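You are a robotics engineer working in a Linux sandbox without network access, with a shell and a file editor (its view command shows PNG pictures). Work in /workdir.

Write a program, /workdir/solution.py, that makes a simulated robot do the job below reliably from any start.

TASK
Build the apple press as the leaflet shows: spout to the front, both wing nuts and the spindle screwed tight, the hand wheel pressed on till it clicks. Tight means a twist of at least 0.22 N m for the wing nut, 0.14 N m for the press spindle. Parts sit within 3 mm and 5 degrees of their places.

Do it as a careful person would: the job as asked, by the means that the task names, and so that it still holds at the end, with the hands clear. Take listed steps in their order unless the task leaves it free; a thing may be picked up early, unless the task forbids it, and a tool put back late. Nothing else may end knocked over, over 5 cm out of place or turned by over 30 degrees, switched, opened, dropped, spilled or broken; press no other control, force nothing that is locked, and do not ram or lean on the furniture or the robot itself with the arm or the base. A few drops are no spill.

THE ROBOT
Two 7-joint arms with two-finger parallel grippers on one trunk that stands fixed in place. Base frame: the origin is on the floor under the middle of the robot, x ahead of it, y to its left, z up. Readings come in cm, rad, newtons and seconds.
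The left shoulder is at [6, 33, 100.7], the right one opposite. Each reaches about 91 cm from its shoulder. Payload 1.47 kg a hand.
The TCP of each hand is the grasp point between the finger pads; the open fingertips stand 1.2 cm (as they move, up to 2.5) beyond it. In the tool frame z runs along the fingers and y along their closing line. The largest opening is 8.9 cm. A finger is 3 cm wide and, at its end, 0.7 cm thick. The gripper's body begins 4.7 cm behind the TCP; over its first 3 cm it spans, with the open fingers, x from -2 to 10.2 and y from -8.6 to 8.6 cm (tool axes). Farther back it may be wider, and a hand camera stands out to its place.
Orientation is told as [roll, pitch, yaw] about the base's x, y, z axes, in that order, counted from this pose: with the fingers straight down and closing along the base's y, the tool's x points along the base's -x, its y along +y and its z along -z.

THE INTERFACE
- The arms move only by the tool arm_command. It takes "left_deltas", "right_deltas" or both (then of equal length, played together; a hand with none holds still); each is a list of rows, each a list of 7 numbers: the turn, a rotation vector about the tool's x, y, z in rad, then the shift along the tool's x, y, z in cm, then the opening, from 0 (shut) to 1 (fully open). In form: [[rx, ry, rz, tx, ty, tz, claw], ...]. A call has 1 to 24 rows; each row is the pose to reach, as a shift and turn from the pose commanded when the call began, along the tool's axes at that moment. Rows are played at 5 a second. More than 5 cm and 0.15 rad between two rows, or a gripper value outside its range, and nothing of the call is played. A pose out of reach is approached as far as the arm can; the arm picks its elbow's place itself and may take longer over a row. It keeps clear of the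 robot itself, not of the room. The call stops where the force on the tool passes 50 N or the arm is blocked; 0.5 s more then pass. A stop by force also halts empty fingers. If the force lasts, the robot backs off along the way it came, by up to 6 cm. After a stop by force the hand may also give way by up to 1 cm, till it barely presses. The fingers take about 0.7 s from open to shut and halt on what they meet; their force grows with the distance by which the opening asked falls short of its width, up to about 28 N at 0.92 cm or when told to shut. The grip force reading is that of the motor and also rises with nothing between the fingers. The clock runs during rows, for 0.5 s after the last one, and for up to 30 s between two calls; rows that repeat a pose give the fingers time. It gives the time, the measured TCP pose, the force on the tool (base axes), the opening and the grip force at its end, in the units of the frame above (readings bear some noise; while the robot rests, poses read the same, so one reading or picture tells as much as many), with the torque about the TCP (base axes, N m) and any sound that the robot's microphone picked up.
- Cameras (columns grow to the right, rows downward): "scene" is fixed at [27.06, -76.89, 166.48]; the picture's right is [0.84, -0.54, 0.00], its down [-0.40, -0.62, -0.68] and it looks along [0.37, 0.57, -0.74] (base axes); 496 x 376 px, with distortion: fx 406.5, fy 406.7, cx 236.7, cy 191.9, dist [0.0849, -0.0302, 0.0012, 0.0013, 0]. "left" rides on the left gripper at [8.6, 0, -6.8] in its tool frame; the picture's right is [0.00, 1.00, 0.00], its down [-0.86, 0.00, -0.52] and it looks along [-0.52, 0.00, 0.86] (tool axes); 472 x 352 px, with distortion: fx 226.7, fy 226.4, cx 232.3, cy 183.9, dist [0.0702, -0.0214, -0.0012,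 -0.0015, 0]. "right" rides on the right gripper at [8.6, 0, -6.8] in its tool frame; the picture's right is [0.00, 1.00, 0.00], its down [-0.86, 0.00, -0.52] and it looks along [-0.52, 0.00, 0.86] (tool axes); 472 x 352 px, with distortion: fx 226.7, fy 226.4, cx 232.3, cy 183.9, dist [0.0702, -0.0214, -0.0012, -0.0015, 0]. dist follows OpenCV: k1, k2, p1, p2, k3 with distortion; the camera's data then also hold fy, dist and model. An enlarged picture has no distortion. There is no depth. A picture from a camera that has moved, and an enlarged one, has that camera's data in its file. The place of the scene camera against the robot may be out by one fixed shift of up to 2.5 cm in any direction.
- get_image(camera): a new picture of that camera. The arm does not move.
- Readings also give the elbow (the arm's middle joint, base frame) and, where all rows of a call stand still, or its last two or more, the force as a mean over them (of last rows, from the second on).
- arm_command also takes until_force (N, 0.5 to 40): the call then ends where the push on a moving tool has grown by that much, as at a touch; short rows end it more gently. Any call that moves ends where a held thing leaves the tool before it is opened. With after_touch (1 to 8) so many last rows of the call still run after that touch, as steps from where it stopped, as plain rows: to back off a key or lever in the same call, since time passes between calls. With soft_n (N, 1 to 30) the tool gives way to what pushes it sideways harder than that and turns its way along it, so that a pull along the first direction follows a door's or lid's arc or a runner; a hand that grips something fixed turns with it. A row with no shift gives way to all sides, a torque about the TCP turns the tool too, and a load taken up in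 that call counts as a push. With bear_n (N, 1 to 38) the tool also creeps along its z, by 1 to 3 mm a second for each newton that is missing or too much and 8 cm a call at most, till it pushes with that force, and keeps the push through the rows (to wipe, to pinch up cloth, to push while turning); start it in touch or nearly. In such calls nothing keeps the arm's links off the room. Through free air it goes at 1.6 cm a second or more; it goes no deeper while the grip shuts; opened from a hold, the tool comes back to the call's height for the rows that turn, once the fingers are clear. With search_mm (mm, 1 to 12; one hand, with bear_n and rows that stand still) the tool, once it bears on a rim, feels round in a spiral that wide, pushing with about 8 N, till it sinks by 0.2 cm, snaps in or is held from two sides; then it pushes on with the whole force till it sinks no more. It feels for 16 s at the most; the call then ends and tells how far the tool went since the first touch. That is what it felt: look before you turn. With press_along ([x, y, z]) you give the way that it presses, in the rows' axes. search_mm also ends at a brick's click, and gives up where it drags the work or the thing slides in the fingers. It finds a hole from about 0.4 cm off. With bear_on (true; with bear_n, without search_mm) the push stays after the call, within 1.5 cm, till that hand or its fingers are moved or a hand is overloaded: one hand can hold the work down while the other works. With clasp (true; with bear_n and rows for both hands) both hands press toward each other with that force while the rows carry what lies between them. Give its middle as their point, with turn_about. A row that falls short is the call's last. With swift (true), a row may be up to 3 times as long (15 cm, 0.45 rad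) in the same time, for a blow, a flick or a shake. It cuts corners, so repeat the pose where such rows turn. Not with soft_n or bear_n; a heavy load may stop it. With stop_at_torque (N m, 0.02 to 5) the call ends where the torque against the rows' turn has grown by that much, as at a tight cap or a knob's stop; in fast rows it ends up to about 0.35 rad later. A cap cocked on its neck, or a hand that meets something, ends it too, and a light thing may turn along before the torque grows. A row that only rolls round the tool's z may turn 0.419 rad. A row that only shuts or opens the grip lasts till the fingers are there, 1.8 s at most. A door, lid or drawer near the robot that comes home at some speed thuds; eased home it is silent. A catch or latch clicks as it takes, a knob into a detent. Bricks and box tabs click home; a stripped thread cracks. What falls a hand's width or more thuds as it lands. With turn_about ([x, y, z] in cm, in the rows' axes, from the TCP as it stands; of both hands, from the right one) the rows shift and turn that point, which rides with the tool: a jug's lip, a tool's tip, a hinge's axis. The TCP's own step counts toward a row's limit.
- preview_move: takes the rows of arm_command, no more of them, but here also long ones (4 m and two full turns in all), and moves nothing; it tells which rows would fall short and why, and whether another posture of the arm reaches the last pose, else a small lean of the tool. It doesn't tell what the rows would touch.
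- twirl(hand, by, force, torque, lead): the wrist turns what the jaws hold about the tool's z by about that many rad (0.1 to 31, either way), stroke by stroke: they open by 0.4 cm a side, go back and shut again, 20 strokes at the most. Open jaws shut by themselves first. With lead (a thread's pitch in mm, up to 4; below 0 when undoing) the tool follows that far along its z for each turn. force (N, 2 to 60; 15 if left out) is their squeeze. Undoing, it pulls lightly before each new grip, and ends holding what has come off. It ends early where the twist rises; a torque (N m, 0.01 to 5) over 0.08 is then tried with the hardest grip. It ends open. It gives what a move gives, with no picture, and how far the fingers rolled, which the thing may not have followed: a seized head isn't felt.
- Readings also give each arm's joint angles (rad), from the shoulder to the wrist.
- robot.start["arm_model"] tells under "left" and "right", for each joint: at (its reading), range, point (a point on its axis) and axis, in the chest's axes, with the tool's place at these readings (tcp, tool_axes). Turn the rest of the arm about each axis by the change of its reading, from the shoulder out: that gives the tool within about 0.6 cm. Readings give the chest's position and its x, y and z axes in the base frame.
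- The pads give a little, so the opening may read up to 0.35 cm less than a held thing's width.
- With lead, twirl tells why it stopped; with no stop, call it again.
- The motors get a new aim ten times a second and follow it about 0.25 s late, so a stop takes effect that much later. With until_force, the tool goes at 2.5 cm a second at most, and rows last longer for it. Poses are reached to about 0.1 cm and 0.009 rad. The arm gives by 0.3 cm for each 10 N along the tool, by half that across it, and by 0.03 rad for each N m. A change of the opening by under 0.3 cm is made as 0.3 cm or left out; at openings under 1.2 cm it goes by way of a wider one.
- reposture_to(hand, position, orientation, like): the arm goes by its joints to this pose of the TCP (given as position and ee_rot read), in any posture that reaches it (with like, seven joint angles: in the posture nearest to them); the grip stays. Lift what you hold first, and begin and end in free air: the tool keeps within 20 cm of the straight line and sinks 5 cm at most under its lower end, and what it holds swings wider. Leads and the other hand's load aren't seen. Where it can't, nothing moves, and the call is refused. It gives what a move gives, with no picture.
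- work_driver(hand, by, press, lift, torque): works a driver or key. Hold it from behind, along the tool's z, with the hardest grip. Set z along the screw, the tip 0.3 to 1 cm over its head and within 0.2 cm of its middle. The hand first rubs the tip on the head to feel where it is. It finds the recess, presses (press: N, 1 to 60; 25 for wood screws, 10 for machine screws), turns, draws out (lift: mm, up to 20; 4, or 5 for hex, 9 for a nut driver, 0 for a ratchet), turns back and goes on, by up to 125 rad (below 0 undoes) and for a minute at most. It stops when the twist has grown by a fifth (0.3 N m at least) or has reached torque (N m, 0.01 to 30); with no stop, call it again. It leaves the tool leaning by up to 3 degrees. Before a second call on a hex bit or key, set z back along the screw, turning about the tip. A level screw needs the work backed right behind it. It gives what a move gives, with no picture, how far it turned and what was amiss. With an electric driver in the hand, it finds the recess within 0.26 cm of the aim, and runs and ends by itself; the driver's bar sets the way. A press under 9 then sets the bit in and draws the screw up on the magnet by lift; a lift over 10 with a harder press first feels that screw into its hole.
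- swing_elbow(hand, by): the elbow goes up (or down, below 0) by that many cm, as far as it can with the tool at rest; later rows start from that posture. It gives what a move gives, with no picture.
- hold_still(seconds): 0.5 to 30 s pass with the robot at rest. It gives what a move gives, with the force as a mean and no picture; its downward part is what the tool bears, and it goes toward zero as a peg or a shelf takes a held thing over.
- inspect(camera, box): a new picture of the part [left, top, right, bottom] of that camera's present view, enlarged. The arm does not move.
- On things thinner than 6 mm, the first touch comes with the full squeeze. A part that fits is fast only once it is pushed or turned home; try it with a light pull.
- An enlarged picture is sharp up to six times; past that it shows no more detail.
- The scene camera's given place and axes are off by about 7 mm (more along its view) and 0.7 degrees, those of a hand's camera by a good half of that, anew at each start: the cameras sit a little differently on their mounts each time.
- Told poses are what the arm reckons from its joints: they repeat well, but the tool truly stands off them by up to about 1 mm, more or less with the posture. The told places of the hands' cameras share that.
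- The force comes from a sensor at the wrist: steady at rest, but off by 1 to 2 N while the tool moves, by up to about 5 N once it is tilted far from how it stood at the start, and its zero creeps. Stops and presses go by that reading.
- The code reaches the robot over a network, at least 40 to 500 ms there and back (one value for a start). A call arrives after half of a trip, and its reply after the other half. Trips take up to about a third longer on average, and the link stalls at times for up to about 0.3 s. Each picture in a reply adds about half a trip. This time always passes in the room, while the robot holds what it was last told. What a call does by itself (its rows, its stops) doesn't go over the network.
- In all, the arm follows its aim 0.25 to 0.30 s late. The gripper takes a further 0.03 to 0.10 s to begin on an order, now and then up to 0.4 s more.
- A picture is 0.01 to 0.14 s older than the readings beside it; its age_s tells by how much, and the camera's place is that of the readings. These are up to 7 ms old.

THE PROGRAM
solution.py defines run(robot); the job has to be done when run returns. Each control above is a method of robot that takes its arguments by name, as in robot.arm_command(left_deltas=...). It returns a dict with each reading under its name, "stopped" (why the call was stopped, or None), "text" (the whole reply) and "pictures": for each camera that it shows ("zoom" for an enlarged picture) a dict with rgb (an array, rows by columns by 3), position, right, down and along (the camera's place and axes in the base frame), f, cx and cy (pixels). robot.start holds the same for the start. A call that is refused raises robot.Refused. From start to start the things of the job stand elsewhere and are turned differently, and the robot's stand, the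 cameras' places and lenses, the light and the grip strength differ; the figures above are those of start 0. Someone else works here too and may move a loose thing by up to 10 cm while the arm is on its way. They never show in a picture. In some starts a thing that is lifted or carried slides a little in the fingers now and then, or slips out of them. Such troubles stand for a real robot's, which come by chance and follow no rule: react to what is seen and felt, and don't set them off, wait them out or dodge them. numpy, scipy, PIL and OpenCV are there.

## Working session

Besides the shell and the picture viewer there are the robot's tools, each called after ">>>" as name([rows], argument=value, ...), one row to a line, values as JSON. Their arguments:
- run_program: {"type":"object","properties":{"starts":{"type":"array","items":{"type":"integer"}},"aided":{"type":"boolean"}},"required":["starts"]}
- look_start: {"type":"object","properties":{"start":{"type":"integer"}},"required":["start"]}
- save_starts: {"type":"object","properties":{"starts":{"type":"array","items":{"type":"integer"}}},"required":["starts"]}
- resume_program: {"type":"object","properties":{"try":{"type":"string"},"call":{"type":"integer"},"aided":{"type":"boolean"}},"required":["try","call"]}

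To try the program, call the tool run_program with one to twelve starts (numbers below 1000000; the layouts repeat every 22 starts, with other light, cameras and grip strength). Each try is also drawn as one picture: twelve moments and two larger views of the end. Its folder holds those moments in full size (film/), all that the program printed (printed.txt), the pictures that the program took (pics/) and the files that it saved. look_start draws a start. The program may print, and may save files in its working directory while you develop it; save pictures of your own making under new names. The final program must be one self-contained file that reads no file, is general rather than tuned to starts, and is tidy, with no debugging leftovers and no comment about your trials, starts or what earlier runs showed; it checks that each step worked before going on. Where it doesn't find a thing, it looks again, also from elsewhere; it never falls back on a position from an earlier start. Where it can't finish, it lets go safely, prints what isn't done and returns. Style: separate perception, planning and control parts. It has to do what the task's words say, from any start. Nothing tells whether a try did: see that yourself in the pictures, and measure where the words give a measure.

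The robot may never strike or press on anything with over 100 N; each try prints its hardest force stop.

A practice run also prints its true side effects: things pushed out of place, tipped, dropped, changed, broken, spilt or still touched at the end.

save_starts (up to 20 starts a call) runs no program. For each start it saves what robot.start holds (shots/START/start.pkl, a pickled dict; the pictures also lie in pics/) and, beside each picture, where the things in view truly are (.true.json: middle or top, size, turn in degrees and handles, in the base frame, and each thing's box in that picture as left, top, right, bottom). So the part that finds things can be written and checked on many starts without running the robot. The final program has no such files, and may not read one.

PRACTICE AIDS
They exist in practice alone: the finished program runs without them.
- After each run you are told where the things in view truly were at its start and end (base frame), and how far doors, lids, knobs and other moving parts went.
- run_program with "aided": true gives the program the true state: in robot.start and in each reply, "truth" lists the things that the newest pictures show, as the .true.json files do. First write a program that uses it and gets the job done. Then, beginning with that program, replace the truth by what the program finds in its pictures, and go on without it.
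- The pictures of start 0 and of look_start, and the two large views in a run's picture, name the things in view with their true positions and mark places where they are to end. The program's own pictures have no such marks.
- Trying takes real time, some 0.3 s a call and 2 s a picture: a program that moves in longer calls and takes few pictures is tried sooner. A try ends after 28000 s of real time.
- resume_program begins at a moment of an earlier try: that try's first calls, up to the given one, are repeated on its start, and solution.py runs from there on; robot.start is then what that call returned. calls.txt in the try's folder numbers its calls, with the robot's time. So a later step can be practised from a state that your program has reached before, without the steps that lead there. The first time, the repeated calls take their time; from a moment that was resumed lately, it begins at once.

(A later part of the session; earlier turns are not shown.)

```bash
cd /workdir && cat src/d_finding.py src/e_kinematics.py
```

```text
# ======================================================================================
# Perception: finding the table and the things on it
# ======================================================================================

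LEAST_MERIT = 0.48


@dataclass(eq=False)
class Thing:
    """A part, a rack or a holder; it moves along with its `host`."""
    kind: Kind
    pose: np.ndarray
    placed: bool = False
    host: "Thing" = None

    @property
    def body(self):
        return self.kind.shape, self.pose

    @property
    def middle(self):
        return apply(self.pose, self.kind.shape.middle)


def bodies(things, but=()):
    return [thing.body for thing in things if thing not in but]


def white_balance(pictures):
    """Gains that turn the commonest near-grey colour of the pictures, the table's, into TABLE_GREY."""
    pixels = np.vstack([cv2.blur(np.asarray(p["rgb"], np.float32), (4, 4))[::4, ::4].reshape(-1, 3) for p in pictures])
    logs = np.log(pixels[pixels.min(1) > 50])
    hue, centre = logs - logs.mean(1, keepdims=True), np.zeros(3)
    for window in (0.25, 0.15, 0.08, 0.05, 0.05):
        near = np.linalg.norm(hue - centre, axis=1) < window
        centre = np.median(hue[near], axis=0)
    return TABLE_GREY / np.exp(centre + np.median(logs[near].mean(1)))


def table_outline(views, level):
    """The convex outline of the grey table top, as far as the views show it."""
    step, corner = 0.5, np.array([25.0, -110.0])
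    cells = corner + step * np.stack(np.mgrid[:170, :400], -1)
    points = np.dstack([cells, np.full(cells.shape[:2], level)])
    grey = np.max([sample(v.tint("table"), v.project(points)) * v.covers(points) for v in views], axis=0)
    mask = cv2.morphologyEx((grey > 0.7).astype(np.uint8), cv2.MORPH_OPEN, np.ones((5, 5), np.uint8))
    _, labels, stats, _ = cv2.connectedComponentsWithStats(mask, connectivity=4)
    top = cells[labels == 1 + np.argmax(stats[1:, cv2.CC_STAT_AREA])].astype(np.float32)
    return cv2.approxPolyDP(cv2.convexHull(top), 0.5, True)[:, 0].astype(float)


class Evidence:
    """What one view says for or against a kind of part, leaving aside the things that are known."""

    def __init__(self, view, kind, others):
        self.view, self.kind, self.others = view, kind, others
        self.known = view.grown(view.silhouettes(list(others) + view.riders), 0.4)
        self.tint = view.tint(kind.colour)
        self.fresh, self._bounds = self.tint * (1 - self.known), {}

    def bounds(self, step):
        if step not in self._bounds:
            self._bounds[step] = self.view.grown(self.fresh, step / 2), self.view.grown(self.fresh, -step / 2)
        return self._bounds[step]

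    def scores(self, pose, offsets, step):
        """For shifts of a pose that are `step` apart, how well the colour and the edges agree."""
        view, (most, least) = self.view, self.bounds(step)
        faces, around = view.faces(self.kind, pose, limit=48), view.surround(self.kind.shape, pose, 0.35)
        if min(len(faces), len(around)) < 3:
            return np.zeros(len(offsets))
        colour = (sample(most, view.project(faces + offsets[:, None])).mean(1)
                  - sample(least, view.project(around + offsets[:, None])).mean(1))
        scores, near = 0.5 * colour, colour >= 0.6 * colour.max()
        if colour.max() > 0.15:
            scores[near] += sweep(view, self.kind.shape, pose, offsets[near], step).mean(1)
        return scores

    def guesses(self, stance, period, cells, step):
        """Likely poses of a part that rests in a stance at one of the cells, as (score, pose)."""
        view, shape, found = self.view, self.kind.shape, []
        middle = apply(stance, shape.middle)
        stance = shift(-middle[0], -middle[1]) @ stance
        footprint = apply(stance, shape.points)[:, :2]
        radius = np.linalg.norm(footprint, axis=1).max()
        coloured = np.unique(np.floor(footprint[shape.colours == self.kind.colour] / 0.8), axis=0)
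        cells = cells[view.covers(cells + UP * middle[2], 10)]
        window = 1 + 2 * int(radius / view.scale)
        share = sample(cv2.blur(self.bounds(step)[0], (window, window)), view.project(cells + UP * middle[2]))
        cells = cells[share > max(len(coloured) * 0.2 / (2 * radius) ** 2, 0.35 * share.max(initial=0))]
        tiles = np.floor(cells[:, :2] / max(12.0, 2 * radius)) @ (1, 1000)
        for tile in np.unique(tiles):
            spots = cells[tiles == tile]
            centre, best = spots.mean(0), []
            for yaw in np.linspace(0, period, 1 + int(period * radius / (1.5 * step)), endpoint=False):
                pose = shift(*centre) @ turn(z=yaw) @ stance
                scores = self.scores(pose, spots - centre, step)
                best += [(scores[k], shift(*spots[k] - centre) @ pose) for k in np.argsort(-scores)[:40:2]]
            found += distinct(best, shape, 0.4 * radius, 6)
        return found

    def sharpen(self, pose, period, step):
        """The best pose on a finer grid round a guess."""
        middle, offsets = apply(pose, self.kind.shape.middle), lattice(step / 3, step, step, 0)
        yaws = np.arange(-3, 4) * 0.4 * step / self.kind.shape.extent if period else [0]
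        poses = [about(middle, turn(z=yaw)) @ pose for yaw in yaws]
        scores = np.array([self.scores(p, offsets, step / 3) for p in poses])
        k, j = np.unravel_index(np.argmax(scores), scores.shape)
        return shift(*offsets[j]) @ poses[k]

    def colour(self, pose):
        """How much of the part's colour lies inside its outline, less how much lies just outside."""
        view = self.view
        faces, around = view.faces(self.kind, pose, self.others), view.surround(self.kind.shape, pose, 0.4)
        inside = sample(view.grown(self.tint, 0.1), view.project(faces)).sum() / max(len(faces), 5)
        return inside - sample(self.fresh, view.project(around)).sum() / max(len(around), 5)


def merit(views, kind, found, others=()):
    """From 0 to 1, how well a fitted part agrees with the pictures in outline and colour."""
    colour = max((Evidence(view, kind, others).colour(found.pose) for view in views), default=0.0)
    return np.sqrt(found.support * max(colour, 0.0))


def distinct(scored, shape, distance, most=12):
    """The best of (score, pose, ...) entries, without those that lie where a better one does."""
    kept = []
    for entry in sorted(scored, key=lambda e: -e[0]):
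        middle = apply(entry[1], shape.middle)
        if all(np.linalg.norm(middle - apply(k[1], shape.middle)) > distance for k in kept):
            kept.append(entry)
        if len(kept) == most:
            break
    return kept


def settle(views, kind, pose, reach, others):
    """Fits a part where it rests, trying all its turns about its own axis."""
    found = fit(views, kind.shape, pose, ON_LEVEL, reach, others)
    if kind.spins:
        scores = [sum((sweep(view, kind.shape, found.pose @ spin, np.zeros((1, 3)), 0.4, others, 2000) - 0.1).sum()
                      for view in views[:2]) for spin in kind.spins]
        found = fit(views, kind.shape, found.pose @ kind.spins[np.argmax(scores)], ON_LEVEL, min(reach, 0.25), others)
    return found


def showing(views, point):
    """The views that show a point, the sharpest first."""
    return sorted((v for v in views if v.covers(point, 12)), key=lambda v: v.pixel_size(point))


def overlaps(shape, pose, others, depth=0.45):
    points = apply(pose, thinned(shape.points, 150))
    return any(np.linalg.norm(apply(at, other.middle) - apply(pose, shape.middle)) < other.extent + shape.extent
               and other.distance(apply(inv(at), points)).min() < -depth for other, at in others)


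def search(views, kind, area, level, others, count=1):
    """Up to `count` parts of a kind that rest on the table within an area, as (merit, pose), the best first."""
    shape, step = kind.shape, float(np.clip(kind.shape.extent / 15, 0.16, 0.9))
    (x0, y0), (x1, y1) = area.outline.min(0) - 2, area.outline.max(0) + 2
    cells = np.stack(np.meshgrid(np.arange(x0, x1, step), np.arange(y0, y1, step), level), -1).reshape(-1, 3)
    cells = cells[area.distance(cells) < 2]
    sources, found, kept = [Evidence(view, kind, others) for view in views], [], []
    for stance, period in kind.stances:
        scored = [(*guess, source) for source in sources for guess in source.guesses(stance, period, cells, step)]
        scored = [g for g in distinct(scored, shape, 0.3 * shape.extent) if not overlaps(shape, g[1], others, 1.0)]
        for score, pose, source in scored[:3 * count + 1]:
            if score > max(0.25, 0.6 * scored[0][0]):
                seen = showing(views, apply(pose, shape.middle))[:3]
                fitted = settle(seen, kind, source.sharpen(pose, period, step), step / 2.5, others)
                found.append((merit(seen, kind, fitted, others), fitted.pose))
        kept = []
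        for value, pose in distinct(found, shape, 0.5 * shape.extent):
            if value > LEAST_MERIT and not overlaps(shape, pose, others + [(shape, p) for _, p in kept]):
                kept.append((value, pose))
        if kind.colour != "steel" and sum(value > 0.7 for value, _ in kept) >= count:
            break
    return kept[:count]


def sockets(kind, things):
    """Where racks and holders keep parts of this kind, as (host, pose)."""
    if kind.name == "stave":
        return [(thing, pose) for thing in things if thing.kind.name == "rack" for pose in rack_slots(thing.pose)]
    if kind.name == "spindle":
        return [(thing, thing.pose @ shift(z=HOLDER_FLOOR)) for thing in things if thing.kind.name == "holder"]
    return []


def search_sockets(views, kind, things):
    """The parts of a kind that stand in their rack or holder, the surest first."""
    others, fellows, found = bodies(things), bodies(t for t in things if t.kind is kind), []
    free = [(host, pose) for host, pose in sockets(kind, things) if not overlaps(kind.shape, pose, fellows, 0.2)]
    for host, pose in free:
        seen = showing(views, apply(pose, kind.shape.middle))[:3]
        around = others + [(kind.shape, p) for _, p in free if p is not pose]
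        fitted = settle(seen, kind, pose, 0.3, around)
        if gap(fitted.pose, pose)[0] < 0.8:
            found.append((merit(seen, kind, fitted, around), Thing(kind, fitted.pose, host=host)))
    return [thing for value, thing in sorted(found, key=lambda entry: -entry[0]) if value > LEAST_MERIT]


def find_parts(views, kind, area, level, things, count):
    """Up to `count` parts of a kind that are not among the known things, in their sockets or on the table."""
    found = search_sockets(views, kind, things)[:count]
    if len(found) < count:
        found += [Thing(kind, pose) for _, pose in search(views, kind, area, level, bodies(things + found), count - len(found))]
    return found


def patch(point, radius):
    """The part of the table round a point."""
    return Solid("table", 0, 200, outline=polygon(radius, 8) + point[:2])


def track(views, shape, pose, spreads, reach, others, centre=None):
    """Fits a part that may be off sideways by `reach`: first by trying shifts and turns, then by its edges."""
    step = max(0.08, reach / 8)
    offsets, middle = lattice(step, reach, reach, 0), apply(pose, shape.middle if centre is None else centre)
    twists = np.arange(-4, 5) * reach / 4 if spreads[5, 5] > 0.1 else np.zeros(1)
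    poses = [about(middle, turn(z=twist / max(shape.extent, 4))) @ pose for twist in twists]
    scores = np.array([sum(sweep(view, shape, p, offsets, step, others).mean(1) for view in views) for p in poses])
    scores -= 0.05 * len(views) * np.hypot(twists[:, None], np.linalg.norm(offsets, axis=1)) / reach
    k, j = np.unravel_index(np.argmax(scores), scores.shape)
    return max((fit(views, shape, start, spreads, 0.2, others, centre) for start in (pose, shift(*offsets[j]) @ poses[k])),
               key=lambda found: found.support)


def fit_held(view, shape, pose, tool, others):
    """Fits a part that lies between the pads, where it can only slide along them and swing about their closing line."""
    centre = apply(inv(pose), tool[:3, 3] + tool[:3, 2])
    firm = fit([view], shape, pose, freedom((0.1, 0.03, 0.015), (0.006, 0.01, 0.03), tool), 0.2, others, centre)
    offsets = lattice(0.12, 1.0, 0, 1.5) @ tool[:3, :3].T
    swung = [about(apply(pose, centre), turn(*angle * tool[:3, 1])) @ pose for angle in np.arange(-8, 9) * 2.5 * DEG]
    scores = np.array([sweep(view, shape, p, offsets, 0.12, others, 100).mean(1) for p in swung])
    k, j = np.unravel_index(np.argmax(scores), scores.shape)
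    free = freedom((0.5, 0.04, 0.5), (0.01, 0.1, 0.05), tool)
    slid = max((fit([view], shape, start, free, 0.2, others, centre) for start in (firm.pose, shift(*offsets[j]) @ swung[k])),
               key=lambda found: found.support)
    return slid if slid.support > firm.support + 0.08 else firm


# ======================================================================================
# Planning: the arm's kinematics
# ======================================================================================

def frame(position, axes):
    pose = shift(*position)
    pose[:3, :3] = Rotation.from_matrix(np.transpose(axes)).as_matrix()
    return pose


def shifted(poses, offsets):
    """Poses moved by offsets in the base frame; both broadcast."""
    shape = np.broadcast_shapes(poses.shape[:-2], np.shape(offsets)[:-1])
    moved = np.broadcast_to(poses, shape + (4, 4)).copy()
    moved[..., :3, 3] += offsets
    return moved


def carried(poses, balls):
    """Balls (x, y, z, radius) that are given in the tool frame, for each of many tool poses."""
    centres = balls[:, :3] @ poses[..., :3, :3].swapaxes(-1, -2) + poses[..., None, :3, 3]
    return np.concatenate([centres, np.broadcast_to(balls[:, 3:], centres.shape[:-1] + (1,))], -1)


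class Arm:
    """Forward and inverse kinematics of one arm, for many postures at once."""

    STRAIGHTEST_ELBOW = 2.43
    KEEP_NEAR_ZERO = np.array([0, 0, 0.6, 0, 0.15, 0, 0])

    def __init__(self, model, chest):
        self.rest = np.array(model["at"])
        self.low, self.high = (np.array(model["range"]) + (0.1, -0.1)).T
        self.low[3], self.high[3], self.high[5] = 0.5, self.STRAIGHTEST_ELBOW, 2.3
        self.points, self.axes = apply(chest, model["point"]), unit(model["axis"]) @ chest[:3, :3].T
        self.tool = chest @ frame(model["tcp"], model["tool_axes"])
        self.shoulder = self.points[0]
        self.crosses = np.array([np.cross(np.eye(3), axis) for axis in self.axes])

    def chain(self, joints):
        """Per posture: the tool's pose, a point on each joint's axis and the direction of that axis."""
        count = len(joints)
        rotation, offset = np.tile(np.eye(3), (count, 1, 1)), np.zeros((count, 3))
        points, axes = np.empty((count, 7, 3)), np.empty((count, 7, 3))
        for k, cross in enumerate(self.crosses):
            points[:, k], axes[:, k] = rotation @ self.points[k] + offset, rotation @ self.axes[k]
            angle = (joints[:, k] - self.rest[k])[:, None, None]
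            rotation = rotation @ (np.eye(3) + np.sin(angle) * cross + (1 - np.cos(angle)) * (cross @ cross))
            offset = points[:, k] - rotation @ self.points[k]
        tools = np.tile(EYE, (count, 1, 1))
        tools[:, :3, :3], tools[:, :3, 3] = rotation @ self.tool[:3, :3], rotation @ self.tool[:3, 3] + offset
        return tools, points, axes

    def seeds(self, poses):
        wrists = poses[:, :3, 3] - 25 * poses[:, :3, 2] - self.shoulder
        bearing = np.arctan2(wrists[:, 1], wrists[:, 0])
        outward = np.cos(bearing) * poses[:, 0, 2] + np.sin(bearing) * poses[:, 1, 2]
        joints = np.tile([0, 0.3, 0, 1.7, 0, 0, 0.0], (len(poses), 1))
        joints[:, 0], joints[:, 5] = bearing * self.axes[0, 2], 1.4 - np.arctan2(outward, -poses[:, 2, 2])
        tools, _, axes = self.chain(joints)
        have, want = tools[:, :3, 0], poses[:, :3, 0]
        joints[:, 6] = np.arctan2((np.cross(have, want) * axes[:, 6]).sum(1), (have * want).sum(1))
        return joints

    def solve(self, poses, seeds=None):
        """Postures for tool poses, with the elbow up, and which of them are good. Given seeds, it stays near them."""
        poses = poses.reshape(-1, 4, 4)
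        fresh = seeds is None
        joints = self.seeds(poses) if fresh else np.array(np.broadcast_to(seeds, (len(poses), 7)))
        miss = np.full(len(poses), np.inf)
        active = np.flatnonzero(np.linalg.norm(poses[:, :3, 3] - 24.7 * poses[:, :3, 2] - self.shoulder, axis=1) < 73)
        for round_ in range(24 if fresh else 12):
            if not len(active):
                break
            tools, points, axes = self.chain(joints[active])
            turned = poses[active, :3, :3] @ tools[:, :3, :3].swapaxes(1, 2)
            error = np.hstack([(poses[active, :3, 3] - tools[:, :3, 3]) / 30, Rotation.from_matrix(turned).as_rotvec()])
            miss[active] = np.linalg.norm(error, axis=1)
            jacobian = np.concatenate([np.cross(axes, tools[:, None, :3, 3] - points) / 30, axes], 2)
            bias = -self.KEEP_NEAR_ZERO * joints[active] * (fresh and round_ < 14)
            error -= (bias[:, None] @ jacobian)[:, 0]
            step = bias + (jacobian @ np.linalg.solve(jacobian.swapaxes(1, 2) @ jacobian + 4e-4 * np.eye(6), error[..., None]))[..., 0]
            largest = np.abs(step).max(1)
            joints[active] += step * np.minimum(1, 0.45 / (largest + 1e-9))[:, None]
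            joints[active, 3] = np.minimum(joints[active, 3], self.STRAIGHTEST_ELBOW + 0.1)
            active = active[(largest > 0.01) | (miss[active] > 1e-3)]
        if fresh:
            joints[:, 6] = wrap(joints[:, 6])
        return joints, (miss < 4e-3) & (joints > self.low).all(1) & (joints < self.high).all(1)

    def strain(self, joints):
        """How awkward postures are: stretched, twisted, or near a limit or the wrist's dead point."""
        size = np.abs(joints)
        return (1.5 * ramp(size[:, 3], 2.1, self.STRAIGHTEST_ELBOW) + 1.2 * ramp(size[:, 6], 2.3, 3.0) + 0.05 * size[:, 6]
                + 0.6 * size[:, 2] + 0.3 * size[:, 4] + 0.5 * ramp(size[:, 5], 0.25, 0.0))

    def forearm(self, joints):
        """Balls that cover the forearm and the wrist."""
        _, points, axes = self.chain(joints)
        wrist = points[:, 5]
        back = axes[:, 4] * np.sign(((points[:, 3] - wrist) * axes[:, 4]).sum(1, keepdims=True))
        centres = np.stack([wrist + length * back for length in (0, 6, 12, 18, 24)], 1)
        return np.concatenate([centres, np.broadcast_to([[6.5], [6], [5.5], [5.5], [5.5]], (len(joints), 5, 1))], 2)
```

```bash
cd /workdir && sed -n 1,300p src/f_planning.py
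```

```text
# ======================================================================================
# Planning: grips, places and routes
# ======================================================================================

FAR = 3.0
LEAST_CLEARANCE = 0.12
TRANSIT_CLEARANCE = 1.3
HOVER = 1.5
LOOSE_HEIGHT = 8.0


class Trouble(Exception):
    """Something did not go as planned; the step may be tried again."""


class Lost(Trouble):
    """A thing is not where it was thought to be."""

    def __init__(self, thing, how="is not where it was"):
        super().__init__("the %s %s" % (thing.kind.name, how))
        self.thing = thing


@dataclass
class Scene:
    """What is known of the room: the table's height and outline, the things on it, and what only looked like a part."""
    level: float = 74.0
    table: Solid = None
    things: list = field(default_factory=list)
    decoys: list = field(default_factory=list)

    def of(self, name, placed=None):
        return [t for t in self.things if t.kind.name == name and placed in (None, t.placed)]

    def one(self, name):
        if not self.of(name):
            raise Trouble("the %s is missing" % name)
        return self.of(name)[0]

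    def lacks(self, kind):
        return kind.count - len(self.of(kind.name))

    def guests(self, host):
        """All that stands in or on a thing."""
        return [guest for thing in self.things if thing.host is host for guest in [thing] + self.guests(thing)]

    def move(self, thing, pose):
        """Gives a thing a new pose, and takes its guests along."""
        change = pose @ inv(thing.pose)
        for moved in [thing] + self.guests(thing):
            moved.pose = change @ moved.pose


def clearance(balls, obstacles, level=-np.inf):
    """Per set of balls, the least distance to the obstacles and the table, up to FAR."""
    flat = balls.reshape(-1, 4)
    if not len(flat):
        return np.zeros(balls.shape[:-2])
    centres, radii = flat[:, :3], flat[:, 3]
    least = np.minimum(FAR, centres[:, 2] - radii - level)
    low, high = (centres - radii[:, None]).min(0), (centres + radii[:, None]).max(0)
    for shape, pose in obstacles:
        middle = apply(pose, shape.middle)
        if np.linalg.norm(middle - np.clip(middle, low, high)) > shape.extent + FAR:
            continue
        local = apply(inv(pose), centres)
        near = np.flatnonzero((np.abs(local - shape.middle) - shape.half).max(1) - radii < least)
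        if len(near):
            least[near] = np.minimum(least[near], shape.distance(local[near]) - radii[near])
    return least.reshape(balls.shape[:-1]).min(-1)


def hand_with(opening, load=None):
    """The balls of the hand and of what it holds; `load` is (shape, its pose in the tool frame)."""
    balls = hand_balls(round(min(opening, FULL_OPENING), 1))
    if load is None:
        return balls
    points = apply(load[1], thinned(load[0].points, 400))
    return np.vstack([balls, np.pad(points, ((0, 0), (0, 1)))])


@dataclass
class Grip:
    """The tool's pose in a part's frame while the jaws are shut on one of its sites."""
    tool: np.ndarray
    site: Site
    cost: float


@functools.lru_cache(None)
def grips_of(name):
    kind, grips = KINDS[name], []
    for site in kind.sites:
        steps = int(site.askew / (7.5 * DEG) + 0.01)
        for tilt, (rank, depth), offset in itertools.product(
                7.5 * DEG * np.arange(-steps, steps + 1), enumerate(site.depths), site.offsets):
            tool = (site.at @ turn(y=tilt) @ shift(-np.sign(tilt) * offset, 0, fingertip(site.width) - depth)
                    @ turn(y=PI))
            balls = carried(tool, hand_with(site.width + 0.5))
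            if (tilt or not offset) and clearance(balls, [(kind.shape, EYE)]) > LEAST_CLEARANCE:
                grips += [Grip(tool @ flip, site, site.cost + 0.5 * rank + abs(offset)) for flip in turns(2)]
    return grips


@dataclass
class Berth:
    """A pose in which a part stays put. It goes in and out along the vertical, over the length `entry`.

    `host` is the thing that fixes that pose, and `upright` asks for a tool that points straight down.
    """
    pose: np.ndarray
    entry: float = 0.0
    host: Thing = None
    upright: bool = False


@dataclass
class Hold:
    """How a hand takes a part from a berth or leaves it there; the open hand comes and goes along `away`."""
    hand: str
    grip: Grip
    tool: np.ndarray
    joints: np.ndarray
    opening: float
    away: np.ndarray

    @property
    def part(self):
        return self.tool @ inv(self.grip.tool)

    @property
    def standoff(self):
        return shift(*self.away) @ self.tool


class Holds:
    """All the ways in which the hands reach a part in one berth. Collisions are checked on demand."""

    STANDOFF = 5.0

    def __init__(self, arms, scene, thing, berth, banned=()):
        self.arms, self.level, self.berth = arms, scene.level, berth
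        self.others, self.itself = bodies(scene.things, [thing]), [(thing.kind.shape, berth.pose)]
        self.grips = grips_of(thing.kind.name)
        tools = berth.pose @ np.array(thing.kind.twins)[:, None] @ np.array([g.tool for g in self.grips])
        index = np.tile(np.arange(len(self.grips)), len(thing.kind.twins))
        tools = tools.reshape(-1, 4, 4)
        tilt = np.arccos(np.clip(-tools[:, 2, 2], -1, 1))
        sight = np.arccos(-(tools @ CAMERA_MOUNT)[:, 2, 2].clip(-1, 1))
        cost = (np.array([g.cost for g in self.grips])[index] + 0.5 * (tilt / (30 * DEG)) ** 2
                + 2.0 * ramp(sight, 40 * DEG, 80 * DEG))
        keep = np.flatnonzero(tilt < (2.5 if berth.upright else 62) * DEG)
        columns = []
        for number, (hand, arm) in enumerate(arms.items()):
            joints, good = arm.solve(tools[keep])
            for tool in (tool for other, tool in banned if other == hand):
                good &= (np.abs(tools[keep] - tool)[:, :3].max(1) > (0.7, 0.7, 0.1, 2.0)).any(1)
            raised = joints.copy()
            raised[good], good[good] = arm.solve(shifted(tools[keep][good], UP * (berth.entry + 3.0)), joints[good])
            good &= np.abs(raised - joints).max(1) < 0.3 + 0.06 * berth.entry
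            _, headroom = arm.solve(shifted(tools[keep][good], UP * (berth.entry + 10.0)), raised[good])
            rows = keep[good]
            strain = np.maximum(arm.strain(joints[good]), arm.strain(raised[good])) + 1.5 * ~headroom
            columns.append((number * len(self.grips) + index[rows], tools[rows], joints[good], cost[rows] + strain))
        self.keys, self.tools, self.joints, self.costs = (np.concatenate(c) for c in zip(*columns))
        self.checked = {}

    def cheapest(self):
        """Per pair of hand and grip: the least cost that is not yet ruled out, and the row that has it."""
        costs, rows = np.full(len(self.arms) * len(self.grips), np.inf), np.zeros(len(self.arms) * len(self.grips), int)
        order = np.argsort(-self.costs, kind="stable")
        costs[self.keys[order]], rows[self.keys[order]] = self.costs[order], order
        return costs, rows

    def check(self, row):
        """The hold of a row, or None if the hand would touch something; the row's cost is brought up to date."""
        if row not in self.checked:
            self.checked[row], extra = self._checked(row)
            self.costs[row] += extra
        return self.checked[row]

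    def _checked(self, row):
        number, index = divmod(self.keys[row], len(self.grips))
        hand, grip, tool, joints = list(self.arms)[number], self.grips[index], self.tools[row], self.joints[row]
        arm, width = self.arms[hand], grip.site.width
        rises = np.arange(0, self.berth.entry + HOVER, 0.7)[:, None] * UP
        shut = carried(shifted(tool, rises), hand_with(width))
        if (clearance(shut[0], self.others, self.level) < LEAST_CLEARANCE
                or clearance(arm.forearm(joints[None]), self.others, self.level)[0] < 0.5):
            return None, np.inf
        room = clearance(shut, self.others).min()
        if room < LEAST_CLEARANCE:
            return None, np.inf
        best, cost = None, np.inf
        ways = [-tool[:3, 2]] + ([UP, unit(UP - tool[:3, 2])] if tool[2, 2] > -0.99 else [])
        for (rank, play), (turned, way) in itertools.product(enumerate((2.4, 1.4, 0.7)), enumerate(ways)):
            least = 0.35 * rank + 0.3 * turned
            if least >= cost:
                continue
            opening, away = min(width + play, FULL_OPENING), self.STANDOFF * way
            balls = carried(shifted(tool, np.linspace(0, 1, 8)[:, None] ** 1.3 * away), hand_with(opening))
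            side = min(room, clearance(balls, self.others).min())
            value = least + 2.5 * ramp(side, 0.9, LEAST_CLEARANCE)
            if (value < cost and min(side, clearance(balls, self.itself, self.level).min()) > LEAST_CLEARANCE
                    and reaches_along(arm, joints, tool, away)):
                best, cost = Hold(hand, grip, tool, joints, opening, away), value
        return best, cost

    def best(self):
        """The cheapest hold that is free."""
        while len(self.costs) and np.isfinite(self.costs.min()):
            row = np.argmin(self.costs)
            if row in self.checked:
                return self.checked[row]
            self.check(row)
        return None


def reaches_along(arm, joints, tool, offset):
    """Whether the arm can shift the tool by an offset without a great change of posture."""
    ends, good = arm.solve(shifted(tool, offset), joints)
    return good[0] and np.abs(ends[0] - joints).max() < 0.15 + 0.06 * np.linalg.norm(offset)


def room_at(arm, postures, balls, obstacles, floor):
    """Per posture, the clearance of the hand and the forearm."""
    tools = arm.chain(postures)[0]
    return clearance(np.concatenate([carried(tools, balls), arm.forearm(postures)], 1), obstacles, floor)


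def swing_is_free(arm, first, last, balls, obstacles, floor):
    """Whether all joints can turn at once from one posture to another."""
    count = 3 + int(np.abs(last - first) @ (65, 65, 55, 55, 35, 35, 14) / 1.5)
    postures = np.linspace(first, last, count)
    return all(room_at(arm, part, balls, obstacles, floor).min() > TRANSIT_CLEARANCE
               for part in (postures[count // 2:][:1], postures[::6], postures))


@dataclass
class Move:
    """One hand takes a part from one berth to another without changing its grip."""
    take: Hold
    leave: Hold
    source: Berth
    target: Berth
    cost: float


def direct_move(source, target, limit=np.inf):
    """The cheapest move between two sets of holds, if one costs less than the limit."""
    while True:
        (first, first_rows), (second, second_rows) = source.cheapest(), target.cheapest()
        total = first + second
        keys = np.argsort(total)[:12]
        if total[keys[0]] >= limit:
            return None
        rows = first_rows[keys[0]], second_rows[keys[0]]
        if rows[0] in source.checked and rows[1] in target.checked:
            return Move(source.checked[rows[0]], target.checked[rows[1]], source.berth, target.berth, total[keys[0]])
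        for key in keys[total[keys] < min(limit, total[keys[0]] + 0.5)]:
            if source.check(first_rows[key]):
                target.check(second_rows[key])


class Planner:
    """Chooses grips, places for a change of grip, and routes through the scene."""

    GOOD_COST, REGRIP_COST = 7.0, 4.5

    def __init__(self, arms, scene):
        self.arms, self.scene, self.banned = arms, scene, []

    def holds(self, thing, berth):
        return Holds(self.arms, self.scene, thing, berth, self.banned)

    def berth_of(self, thing):
        """Where a part is now, and how far it has to rise to come free."""
        points, others = apply(thing.pose, thing.kind.shape.points), bodies(self.scene.things, [thing])
        lowest = points[:, 2].min()
        tops = [solid.corners @ pose[2, :3] + pose[2, 3] for shape, pose in others for solid in shape.solids
                if solid.distance(apply(inv(pose), points[points[:, 2] < lowest + 0.3])).min() < 0.1]
        return Berth(thing.pose, max([0.0] + [top.max() - lowest for top in tops]), thing.host)

    def spots(self, thing, keep_out=(), per_turn=2):
        """Free berths on the table, and in the rack or holder, where a part can be set down; the roomiest first."""
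        scene, kind, found = self.scene, thing.kind, []
        others = bodies(scene.things, [thing]) + list(keep_out)
        cells = lattice(2.0, 100, 100, 0) + UP * scene.level
        radii = np.array([np.linalg.norm(cells[:, :2] - arm.shoulder[:2], axis=1) for arm in self.arms.values()])
        keep = (radii.min(0) < 70) & (scene.table.distance(cells) < -0.5)
        cells, radii = cells[keep], radii[:, keep]
        for stance, period in kind.steady:
            for yaw in np.arange(0, max(period, 0.1) - 0.01, min(max(period, 0.1), PI / 6)):
                pose = turn(z=yaw) @ stance
                middle = apply(pose, kind.shape.middle)
                pose = shift(-middle[0], -middle[1]) @ pose
                points = apply(pose, thinned(kind.shape.points, 120)) + cells[:, None]
                room = clearance(np.pad(points, ((0, 0), (0, 0), (0, 1))), others)
```

```bash
cd /workdir && sed -n 300,549p src/f_planning.py
```

```text
                room = clearance(np.pad(points, ((0, 0), (0, 0), (0, 1))), others)
                inside = scene.table.distance(points.reshape(-1, 3)).reshape(len(cells), -1).max(1) < 0
                around = clearance(np.pad(cells + 3 * UP, ((0, 0), (0, 1)), constant_values=5.0)[:, None], others)
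                travel = np.linalg.norm(cells - thing.middle, axis=1)
                for radius in radii:
                    cost = (2 * ramp(room, FAR, 1.0) + 0.2 * (FAR - around) + 0.012 * travel
                            + ramp(np.abs(radius - 58), 4, 12) + np.where(inside & (room > 1.0) & (radius < 70), 0, np.inf))
                    for _ in range(per_turn):
                        k = np.argmin(cost)
                        if np.isfinite(cost[k]):
                            found.append((cost[k], Berth(shift(*cells[k]) @ pose)))
                        cost[np.linalg.norm(cells - cells[k], axis=1) < 9] = np.inf
        for host, pose in sockets(kind, scene.things):
            if gap(pose, thing.pose)[0] > 1 and not overlaps(kind.shape, pose, bodies(scene.things, [thing, host]), 0.1):
                depth = apply(host.pose, host.kind.shape.points)[:, 2].max() - pose[2, 3]
                found.append((0.5, Berth(pose, depth, host)))
        return sorted(found, key=lambda entry: entry[0])

    def routable(self, thing, plan):
        """The move that `plan` gives, planned anew till the loaded hand has a route for it."""
        for _ in range(12):
            move = plan()
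            if move is None:
                break
            arm, grip, holds = self.arms[move.take.hand], move.take.grip, (move.take, move.leave)
            balls = hand_with(grip.site.width, (thing.kind.shape, inv(grip.tool)))
            poses = [shift(z=berth.entry + HOVER) @ hold.tool for hold, berth in zip(holds, (move.source, move.target))]
            ends = [(pose, arm.solve(pose, hold.joints)[0][0], balls) for hold, pose in zip(holds, poses)]
            try:
                self.route(move.take.hand, *ends, [thing])
                return move
            except Trouble:
                self.ban(holds[np.argmax([end[1][3] for end in ends])])
        raise Trouble("no way to move the " + thing.kind.name)

    def ban(self, hold):
        self.banned.append((hold.hand, hold.tool))

    def easiest(self, things, goal):
        """Which of several equal parts is the easiest to bring to the goal."""
        if len(things) == 1:
            return things[0]
        target, best, cost = self.holds(things[0], goal), None, np.inf
        for thing in things:
            move = direct_move(self.holds(thing, self.berth_of(thing)), target, cost)
            if move:
                best, cost = thing, move.cost
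        return best or min(things, key=lambda t: np.linalg.norm(t.middle - goal.pose[:3, 3]))

    def next_move(self, thing, goal):
        """The first move of the cheapest way to the goal that has at most two changes of grip."""
        source, target = self.holds(thing, self.berth_of(thing)), self.holds(thing, goal)
        best = direct_move(source, target)
        cost = best.cost if best else np.inf
        if cost < self.GOOD_COST or not source.best() or not target.best():
            return best
        onward, reached = [], []
        for price, berth in self.spots(thing):
            stop = self.holds(thing, berth)
            allowed = cost - price - self.REGRIP_COST
            second = direct_move(stop, target, allowed)
            first = direct_move(source, stop, allowed - (second.cost if second else 0))
            if first and second:
                best, cost = first, first.cost + second.cost + price + self.REGRIP_COST
            elif first or second:
                (reached if first else onward).append(((first or second).cost + price, stop, first))
            if cost < 1.5 * self.GOOD_COST + self.REGRIP_COST and len(onward) + len(reached) > 8:
                break
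        reached, onward = (sorted(stops, key=lambda entry: entry[0])[:20] for stops in (reached, onward))
        for (before, stop, first), (after, next_stop, _) in itertools.product(reached, onward):
            middle = direct_move(stop, next_stop, cost - before - after - 2 * self.REGRIP_COST)
            if middle:
                best, cost = first, before + after + middle.cost + 2 * self.REGRIP_COST
        return best

    def move_aside(self, thing, keep_out):
        """A move that puts a part on a free spot of the table, away from the given bodies."""
        source, best, cost = self.holds(thing, self.berth_of(thing)), None, np.inf
        for price, berth in self.spots(thing, keep_out)[:40]:
            lying = tilt_of(berth.pose @ thing.kind.twins[0]) > 0.5
            move = direct_move(source, self.holds(thing, berth), cost - price - 3 * lying)
            if move:
                best, cost = move, move.cost + price + 3 * lying
        return best

    def turning_hold(self, thing, seat):
        """A hold from straight above on a screw, which stays free while the screw goes down to its seat."""
        drop = thing.pose[2, 3] - seat[2, 3]
        holds = self.holds(thing, Berth(shift(z=-drop) @ thing.pose, drop, upright=True))
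        centred = np.array([grip.site is thing.kind.sites[0] and abs(grip.tool[2, 2]) > 0.999 for grip in holds.grips])
        holds.costs[~centred[holds.keys % len(holds.grips)]] = np.inf
        hold = holds.best()
        if hold is None:
            raise Trouble("no hold from which to turn the " + thing.kind.name)
        return replace(hold, tool=shift(z=drop) @ hold.tool)

    def free_ground(self, hand, tool, balls, but):
        """A tool pose just over a free part of the table, leaning as the tool does now, and its posture."""
        scene, arm = self.scene, self.arms[hand]
        low = carried(tool, balls)
        height = tool[2, 3] - (low[:, 2] - low[:, 3]).min() + scene.level + 2 * HOVER
        cells = lattice(4.0, 100, 100, 0) + UP * height
        cells = cells[scene.table.distance(cells) < -7]
        poses = np.vstack([shifted(spin @ shift(*-tool[:3, 3]) @ tool, cells) for spin in turns(6)])
        joints, good = arm.solve(poses)
        poses, joints = poses[good], joints[good]
        room = clearance(carried(shifted(poses, -2 * HOVER * UP), balls), bodies(scene.things, but))
        if not (room > 1.0).any():
            raise Trouble("no free place on the table")
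        k = np.argmin(np.where(room > 1.0, arm.strain(joints) - room + 0.02 * np.linalg.norm((poses - tool)[:, :3, 3], axis=1), np.inf))
        return poses[k], joints[k]

    def exits(self, arm, tool, joints, balls, later_balls, obstacles, floor):
        """Ends of straight ways from a pose to where the later balls, too, are in free air, as (length, pose, joints)."""
        def is_free(pose):
            return clearance(carried(pose, later_balls), obstacles, floor) > TRANSIT_CLEARANCE + 0.1

        inward = unit((arm.shoulder - tool[:3, 3]) * (1, 1, 0))
        start = clearance(carried(tool, balls), obstacles, self.scene.level)
        found = [(0.0, tool, joints)] if is_free(tool) else []
        lengths = np.arange(1.0, 25)
        for detour, way in enumerate(unit([UP, UP + 0.35 * inward, UP - tool[:3, 2], UP + inward, -tool[:3, 2], 0.3 * UP + inward])):
            poses = shifted(tool, lengths[:, None] * way)
            postures, good = arm.solve(poses, joints)
            room = clearance(np.concatenate([carried(poses, balls), arm.forearm(postures)], 1), obstacles, self.scene.level)
            good &= (room > min(0.8, start - 0.08)) & (np.abs(np.diff(postures, axis=0, prepend=[joints])).max(1) < 0.15)
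            good = np.logical_and.accumulate(good) & (room > TRANSIT_CLEARANCE + 0.1)
            found += [(lengths[k] + 0.8 * detour, poses[k], postures[k]) for k in (1, 3, 6, 9, 13, 17, 22)
                      if good[k] and is_free(poses[k])]
        return sorted(found, key=lambda entry: entry[0])

    def route(self, hand, start, goal, but=()):
        """A straight way out, postures to swing through, and the pose from which the goal is reached straight.

        Start and goal are each given as (tool pose, joints, balls of the hand). If it can, the route stays above all
        loose things, wherever they may stand by now.
        """
        arm, obstacles = self.arms[hand], bodies(self.scene.things, but)
        balls = start[2] if start[2] is goal[2] else np.vstack([start[2], goal[2]])
        for floor in (self.scene.level + LOOSE_HEIGHT, self.scene.level):
            outs, ins = (self.exits(arm, *end, balls, obstacles, floor) for end in (start, goal))
            for out, into in sorted(itertools.product(outs, ins), key=lambda pair: pair[0][0] + pair[1][0])[:300]:
                if swing_is_free(arm, out[2], into[2], balls, obstacles, floor):
                    return out[1], [out[2], into[2]], into[1]
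            for out, into in itertools.product(outs[::-1][:4], ins[::-1][:4]):
                high = (out[2] + into[2]) / 2
                high[1:6] = -0.35, 0, 1.9, 0, 1.2
                if all(swing_is_free(arm, end[2], high, balls, obstacles, floor) for end in (out, into)):
                    return out[1], [out[2], high, into[2]], into[1]
        raise Trouble("no free route for the %s hand" % hand)

    def viewpoints(self, hand, point, distance, balls):
        """Free tool poses from which the hand's camera looks at a point, as (cost, yaw, pose, joints)."""
        arm, poses, views = self.arms[hand], [], []
        for yaw, bearing, lean in itertools.product(np.arange(0, 360, 20) * DEG, np.arange(0, 360, 90) * DEG, (0, 15, 30)):
            if lean or not bearing:
                camera = turn(z=yaw + bearing) @ turn(x=lean * DEG) @ turn(z=-bearing) @ FLIP
                poses.append(shift(*point) @ camera @ shift(z=-distance) @ inv(CAMERA_MOUNT))
                views.append((lean, yaw))
        poses = np.array(poses)
        joints, good = arm.solve(poses)
        good[good] = room_at(arm, joints[good], balls, bodies(self.scene.things), self.scene.level + LOOSE_HEIGHT) > 2.5
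        costs = arm.strain(joints) + np.array(views)[:, 0] / 25
        return sorted(((costs[k], views[k][1], poses[k], joints[k]) for k in np.flatnonzero(good)), key=lambda e: e[0])


def posts_of(base):
    return apply(base, [(-POST_X, 0, 0), (POST_X, 0, 0)])


def dragged(base, post, offset):
    """The poses of the base while one post is pulled along; the other post trails behind it."""
    posts, poses = posts_of(base), []
    for lead in np.linspace(posts[post], posts[post] + offset, 2 + int(np.linalg.norm(offset)))[1:]:
        posts[1 - post], posts[post] = lead + 2 * POST_X * unit(posts[1 - post] - lead), lead
        across = posts[1] - posts[0]
        poses.append(shift(*posts.mean(0)) @ turn(z=np.arctan2(across[1], across[0])))
    return poses


class Walk:
    """Plans how the base is pulled, post by post, to where a hand can work straight down on all its screws."""

    ROD_REACH, MIDDLE_REACH = 66.0, 63.5

    def __init__(self, planner):
        self.planner, self.scene, self.base = planner, planner.scene, planner.scene.one("base")
        rim = self.base.kind.shape.solids[0].outline
        rim = np.vstack([spread(a, b, 1.0) for a, b in zip(rim, np.roll(rim, -1, axis=0))])
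        self.rim = np.column_stack([rim, np.full(len(rim), 1.0), np.zeros(len(rim))])
        self.target = self.base.pose

    def shortfall(self, poses):
        """How much farther out the base stands than is comfortable."""
        shoulders = np.array([arm.shoulder[:2] for arm in self.planner.arms.values()])
        places = poses[..., None, :2, 3] + np.array([[-POST_X], [0], [POST_X]]) * poses[..., None, :2, 0]
        radii = np.linalg.norm(places[..., None, :] - shoulders, axis=-1).min(-1)
        return (radii - (self.ROD_REACH, self.MIDDLE_REACH, self.ROD_REACH)).max(-1)

    def room(self, poses, things):
        return clearance(carried(np.array(poses), self.rim), bodies(things, [self.base]))

    def next_pull(self, base, things, lengths):
        """The post to pull next and how far, as long a step as the things in the way allow."""
        errors = posts_of(self.target) - posts_of(base)
        sizes, least = np.linalg.norm(errors, axis=1), min(0.5, self.room([base], things)[0] - 0.1)
        for post, length in itertools.product(np.argsort(-sizes), lengths):
            offset = unit(errors[post]) * min(length, sizes[post])
            if sizes[post] > 0.8 and self.room(dragged(base, post, offset), things).min() > least:
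                return post, offset
        return None

    def plan(self):
        """Chooses where the base is to stand, and gives the poses through which it passes."""
        base, fixed = self.base.pose, [t for t in self.scene.things if not t.kind.sites]
        steps = lattice(1.0, 22, 12, 9)
        poses = shifted(np.array([base @ turn(z=10 * DEG * k) for k in range(-9, 10)])[steps[:, 2].astype(int) + 9],
                        steps * (1, 1, 0))
        costs = np.linalg.norm(steps * (1, 1, 2.5), axis=1) + 8 * np.maximum(self.shortfall(poses) + 0.7, 0)
        order = np.argsort(costs)[:1500]
        poses, costs = poses[order], costs[order]
        rims = carried(poses, self.rim)[..., :3]
        overhang = self.scene.table.distance(rims.reshape(-1, 3)).reshape(len(poses), -1).max(1)
        costs += np.where((overhang < 1.0) & (self.room(poses, fixed) > 1.5), 0, np.inf)
        for thing in self.scene.things:
            costs += ramp(self.room(poses, [thing]), 2.5, 1.5) * (0.6 * thing.kind.shape.extent if thing.kind.name != "beam" else 0)
        for k in np.argsort(costs)[:30]:
            self.target, way = poses[k], [base]
            while len(way) < 120 and (pull := self.next_pull(way[-1], fixed, (3.0, 1.5))):
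                way += dragged(way[-1], *pull)
            if gap(way[-1], self.target)[0] < 1.2:
                return way
        self.target = base
        return [base]

    def hold(self, post, offset):
        """A hold on a post from which the arm can pull it by the offset."""
        holds = self.planner.holds(self.base, Berth(self.base.pose))
        near = np.linalg.norm((holds.tools[:, :3, 3] - posts_of(self.base.pose)[post])[:, :2], axis=1) < POST_X
        holds.costs[~near] = np.inf
        holds.costs += 0.8 * np.abs(holds.tools[:, :3, 0] @ unit(offset))
        while hold := holds.best():
            arm = self.planner.arms[hold.hand]
            balls = carried(shifted(hold.tool, np.linspace(0, 1, 6)[:, None] * offset), hand_with(hold.opening))
            if (reaches_along(arm, hold.joints, hold.tool, offset) and reaches_along(arm, hold.joints, hold.tool, offset + hold.away)
                    and clearance(balls, holds.others).min() > 1.0
                    and clearance(carried(hold.tool, hand_with(hold.opening)[hand_with(hold.opening)[:, 3] > 0]), holds.itself) > 0.8):
                return hold
            holds.costs[np.argmin(holds.costs)] = np.inf
        raise Trouble("no hold on a post of the base")
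```

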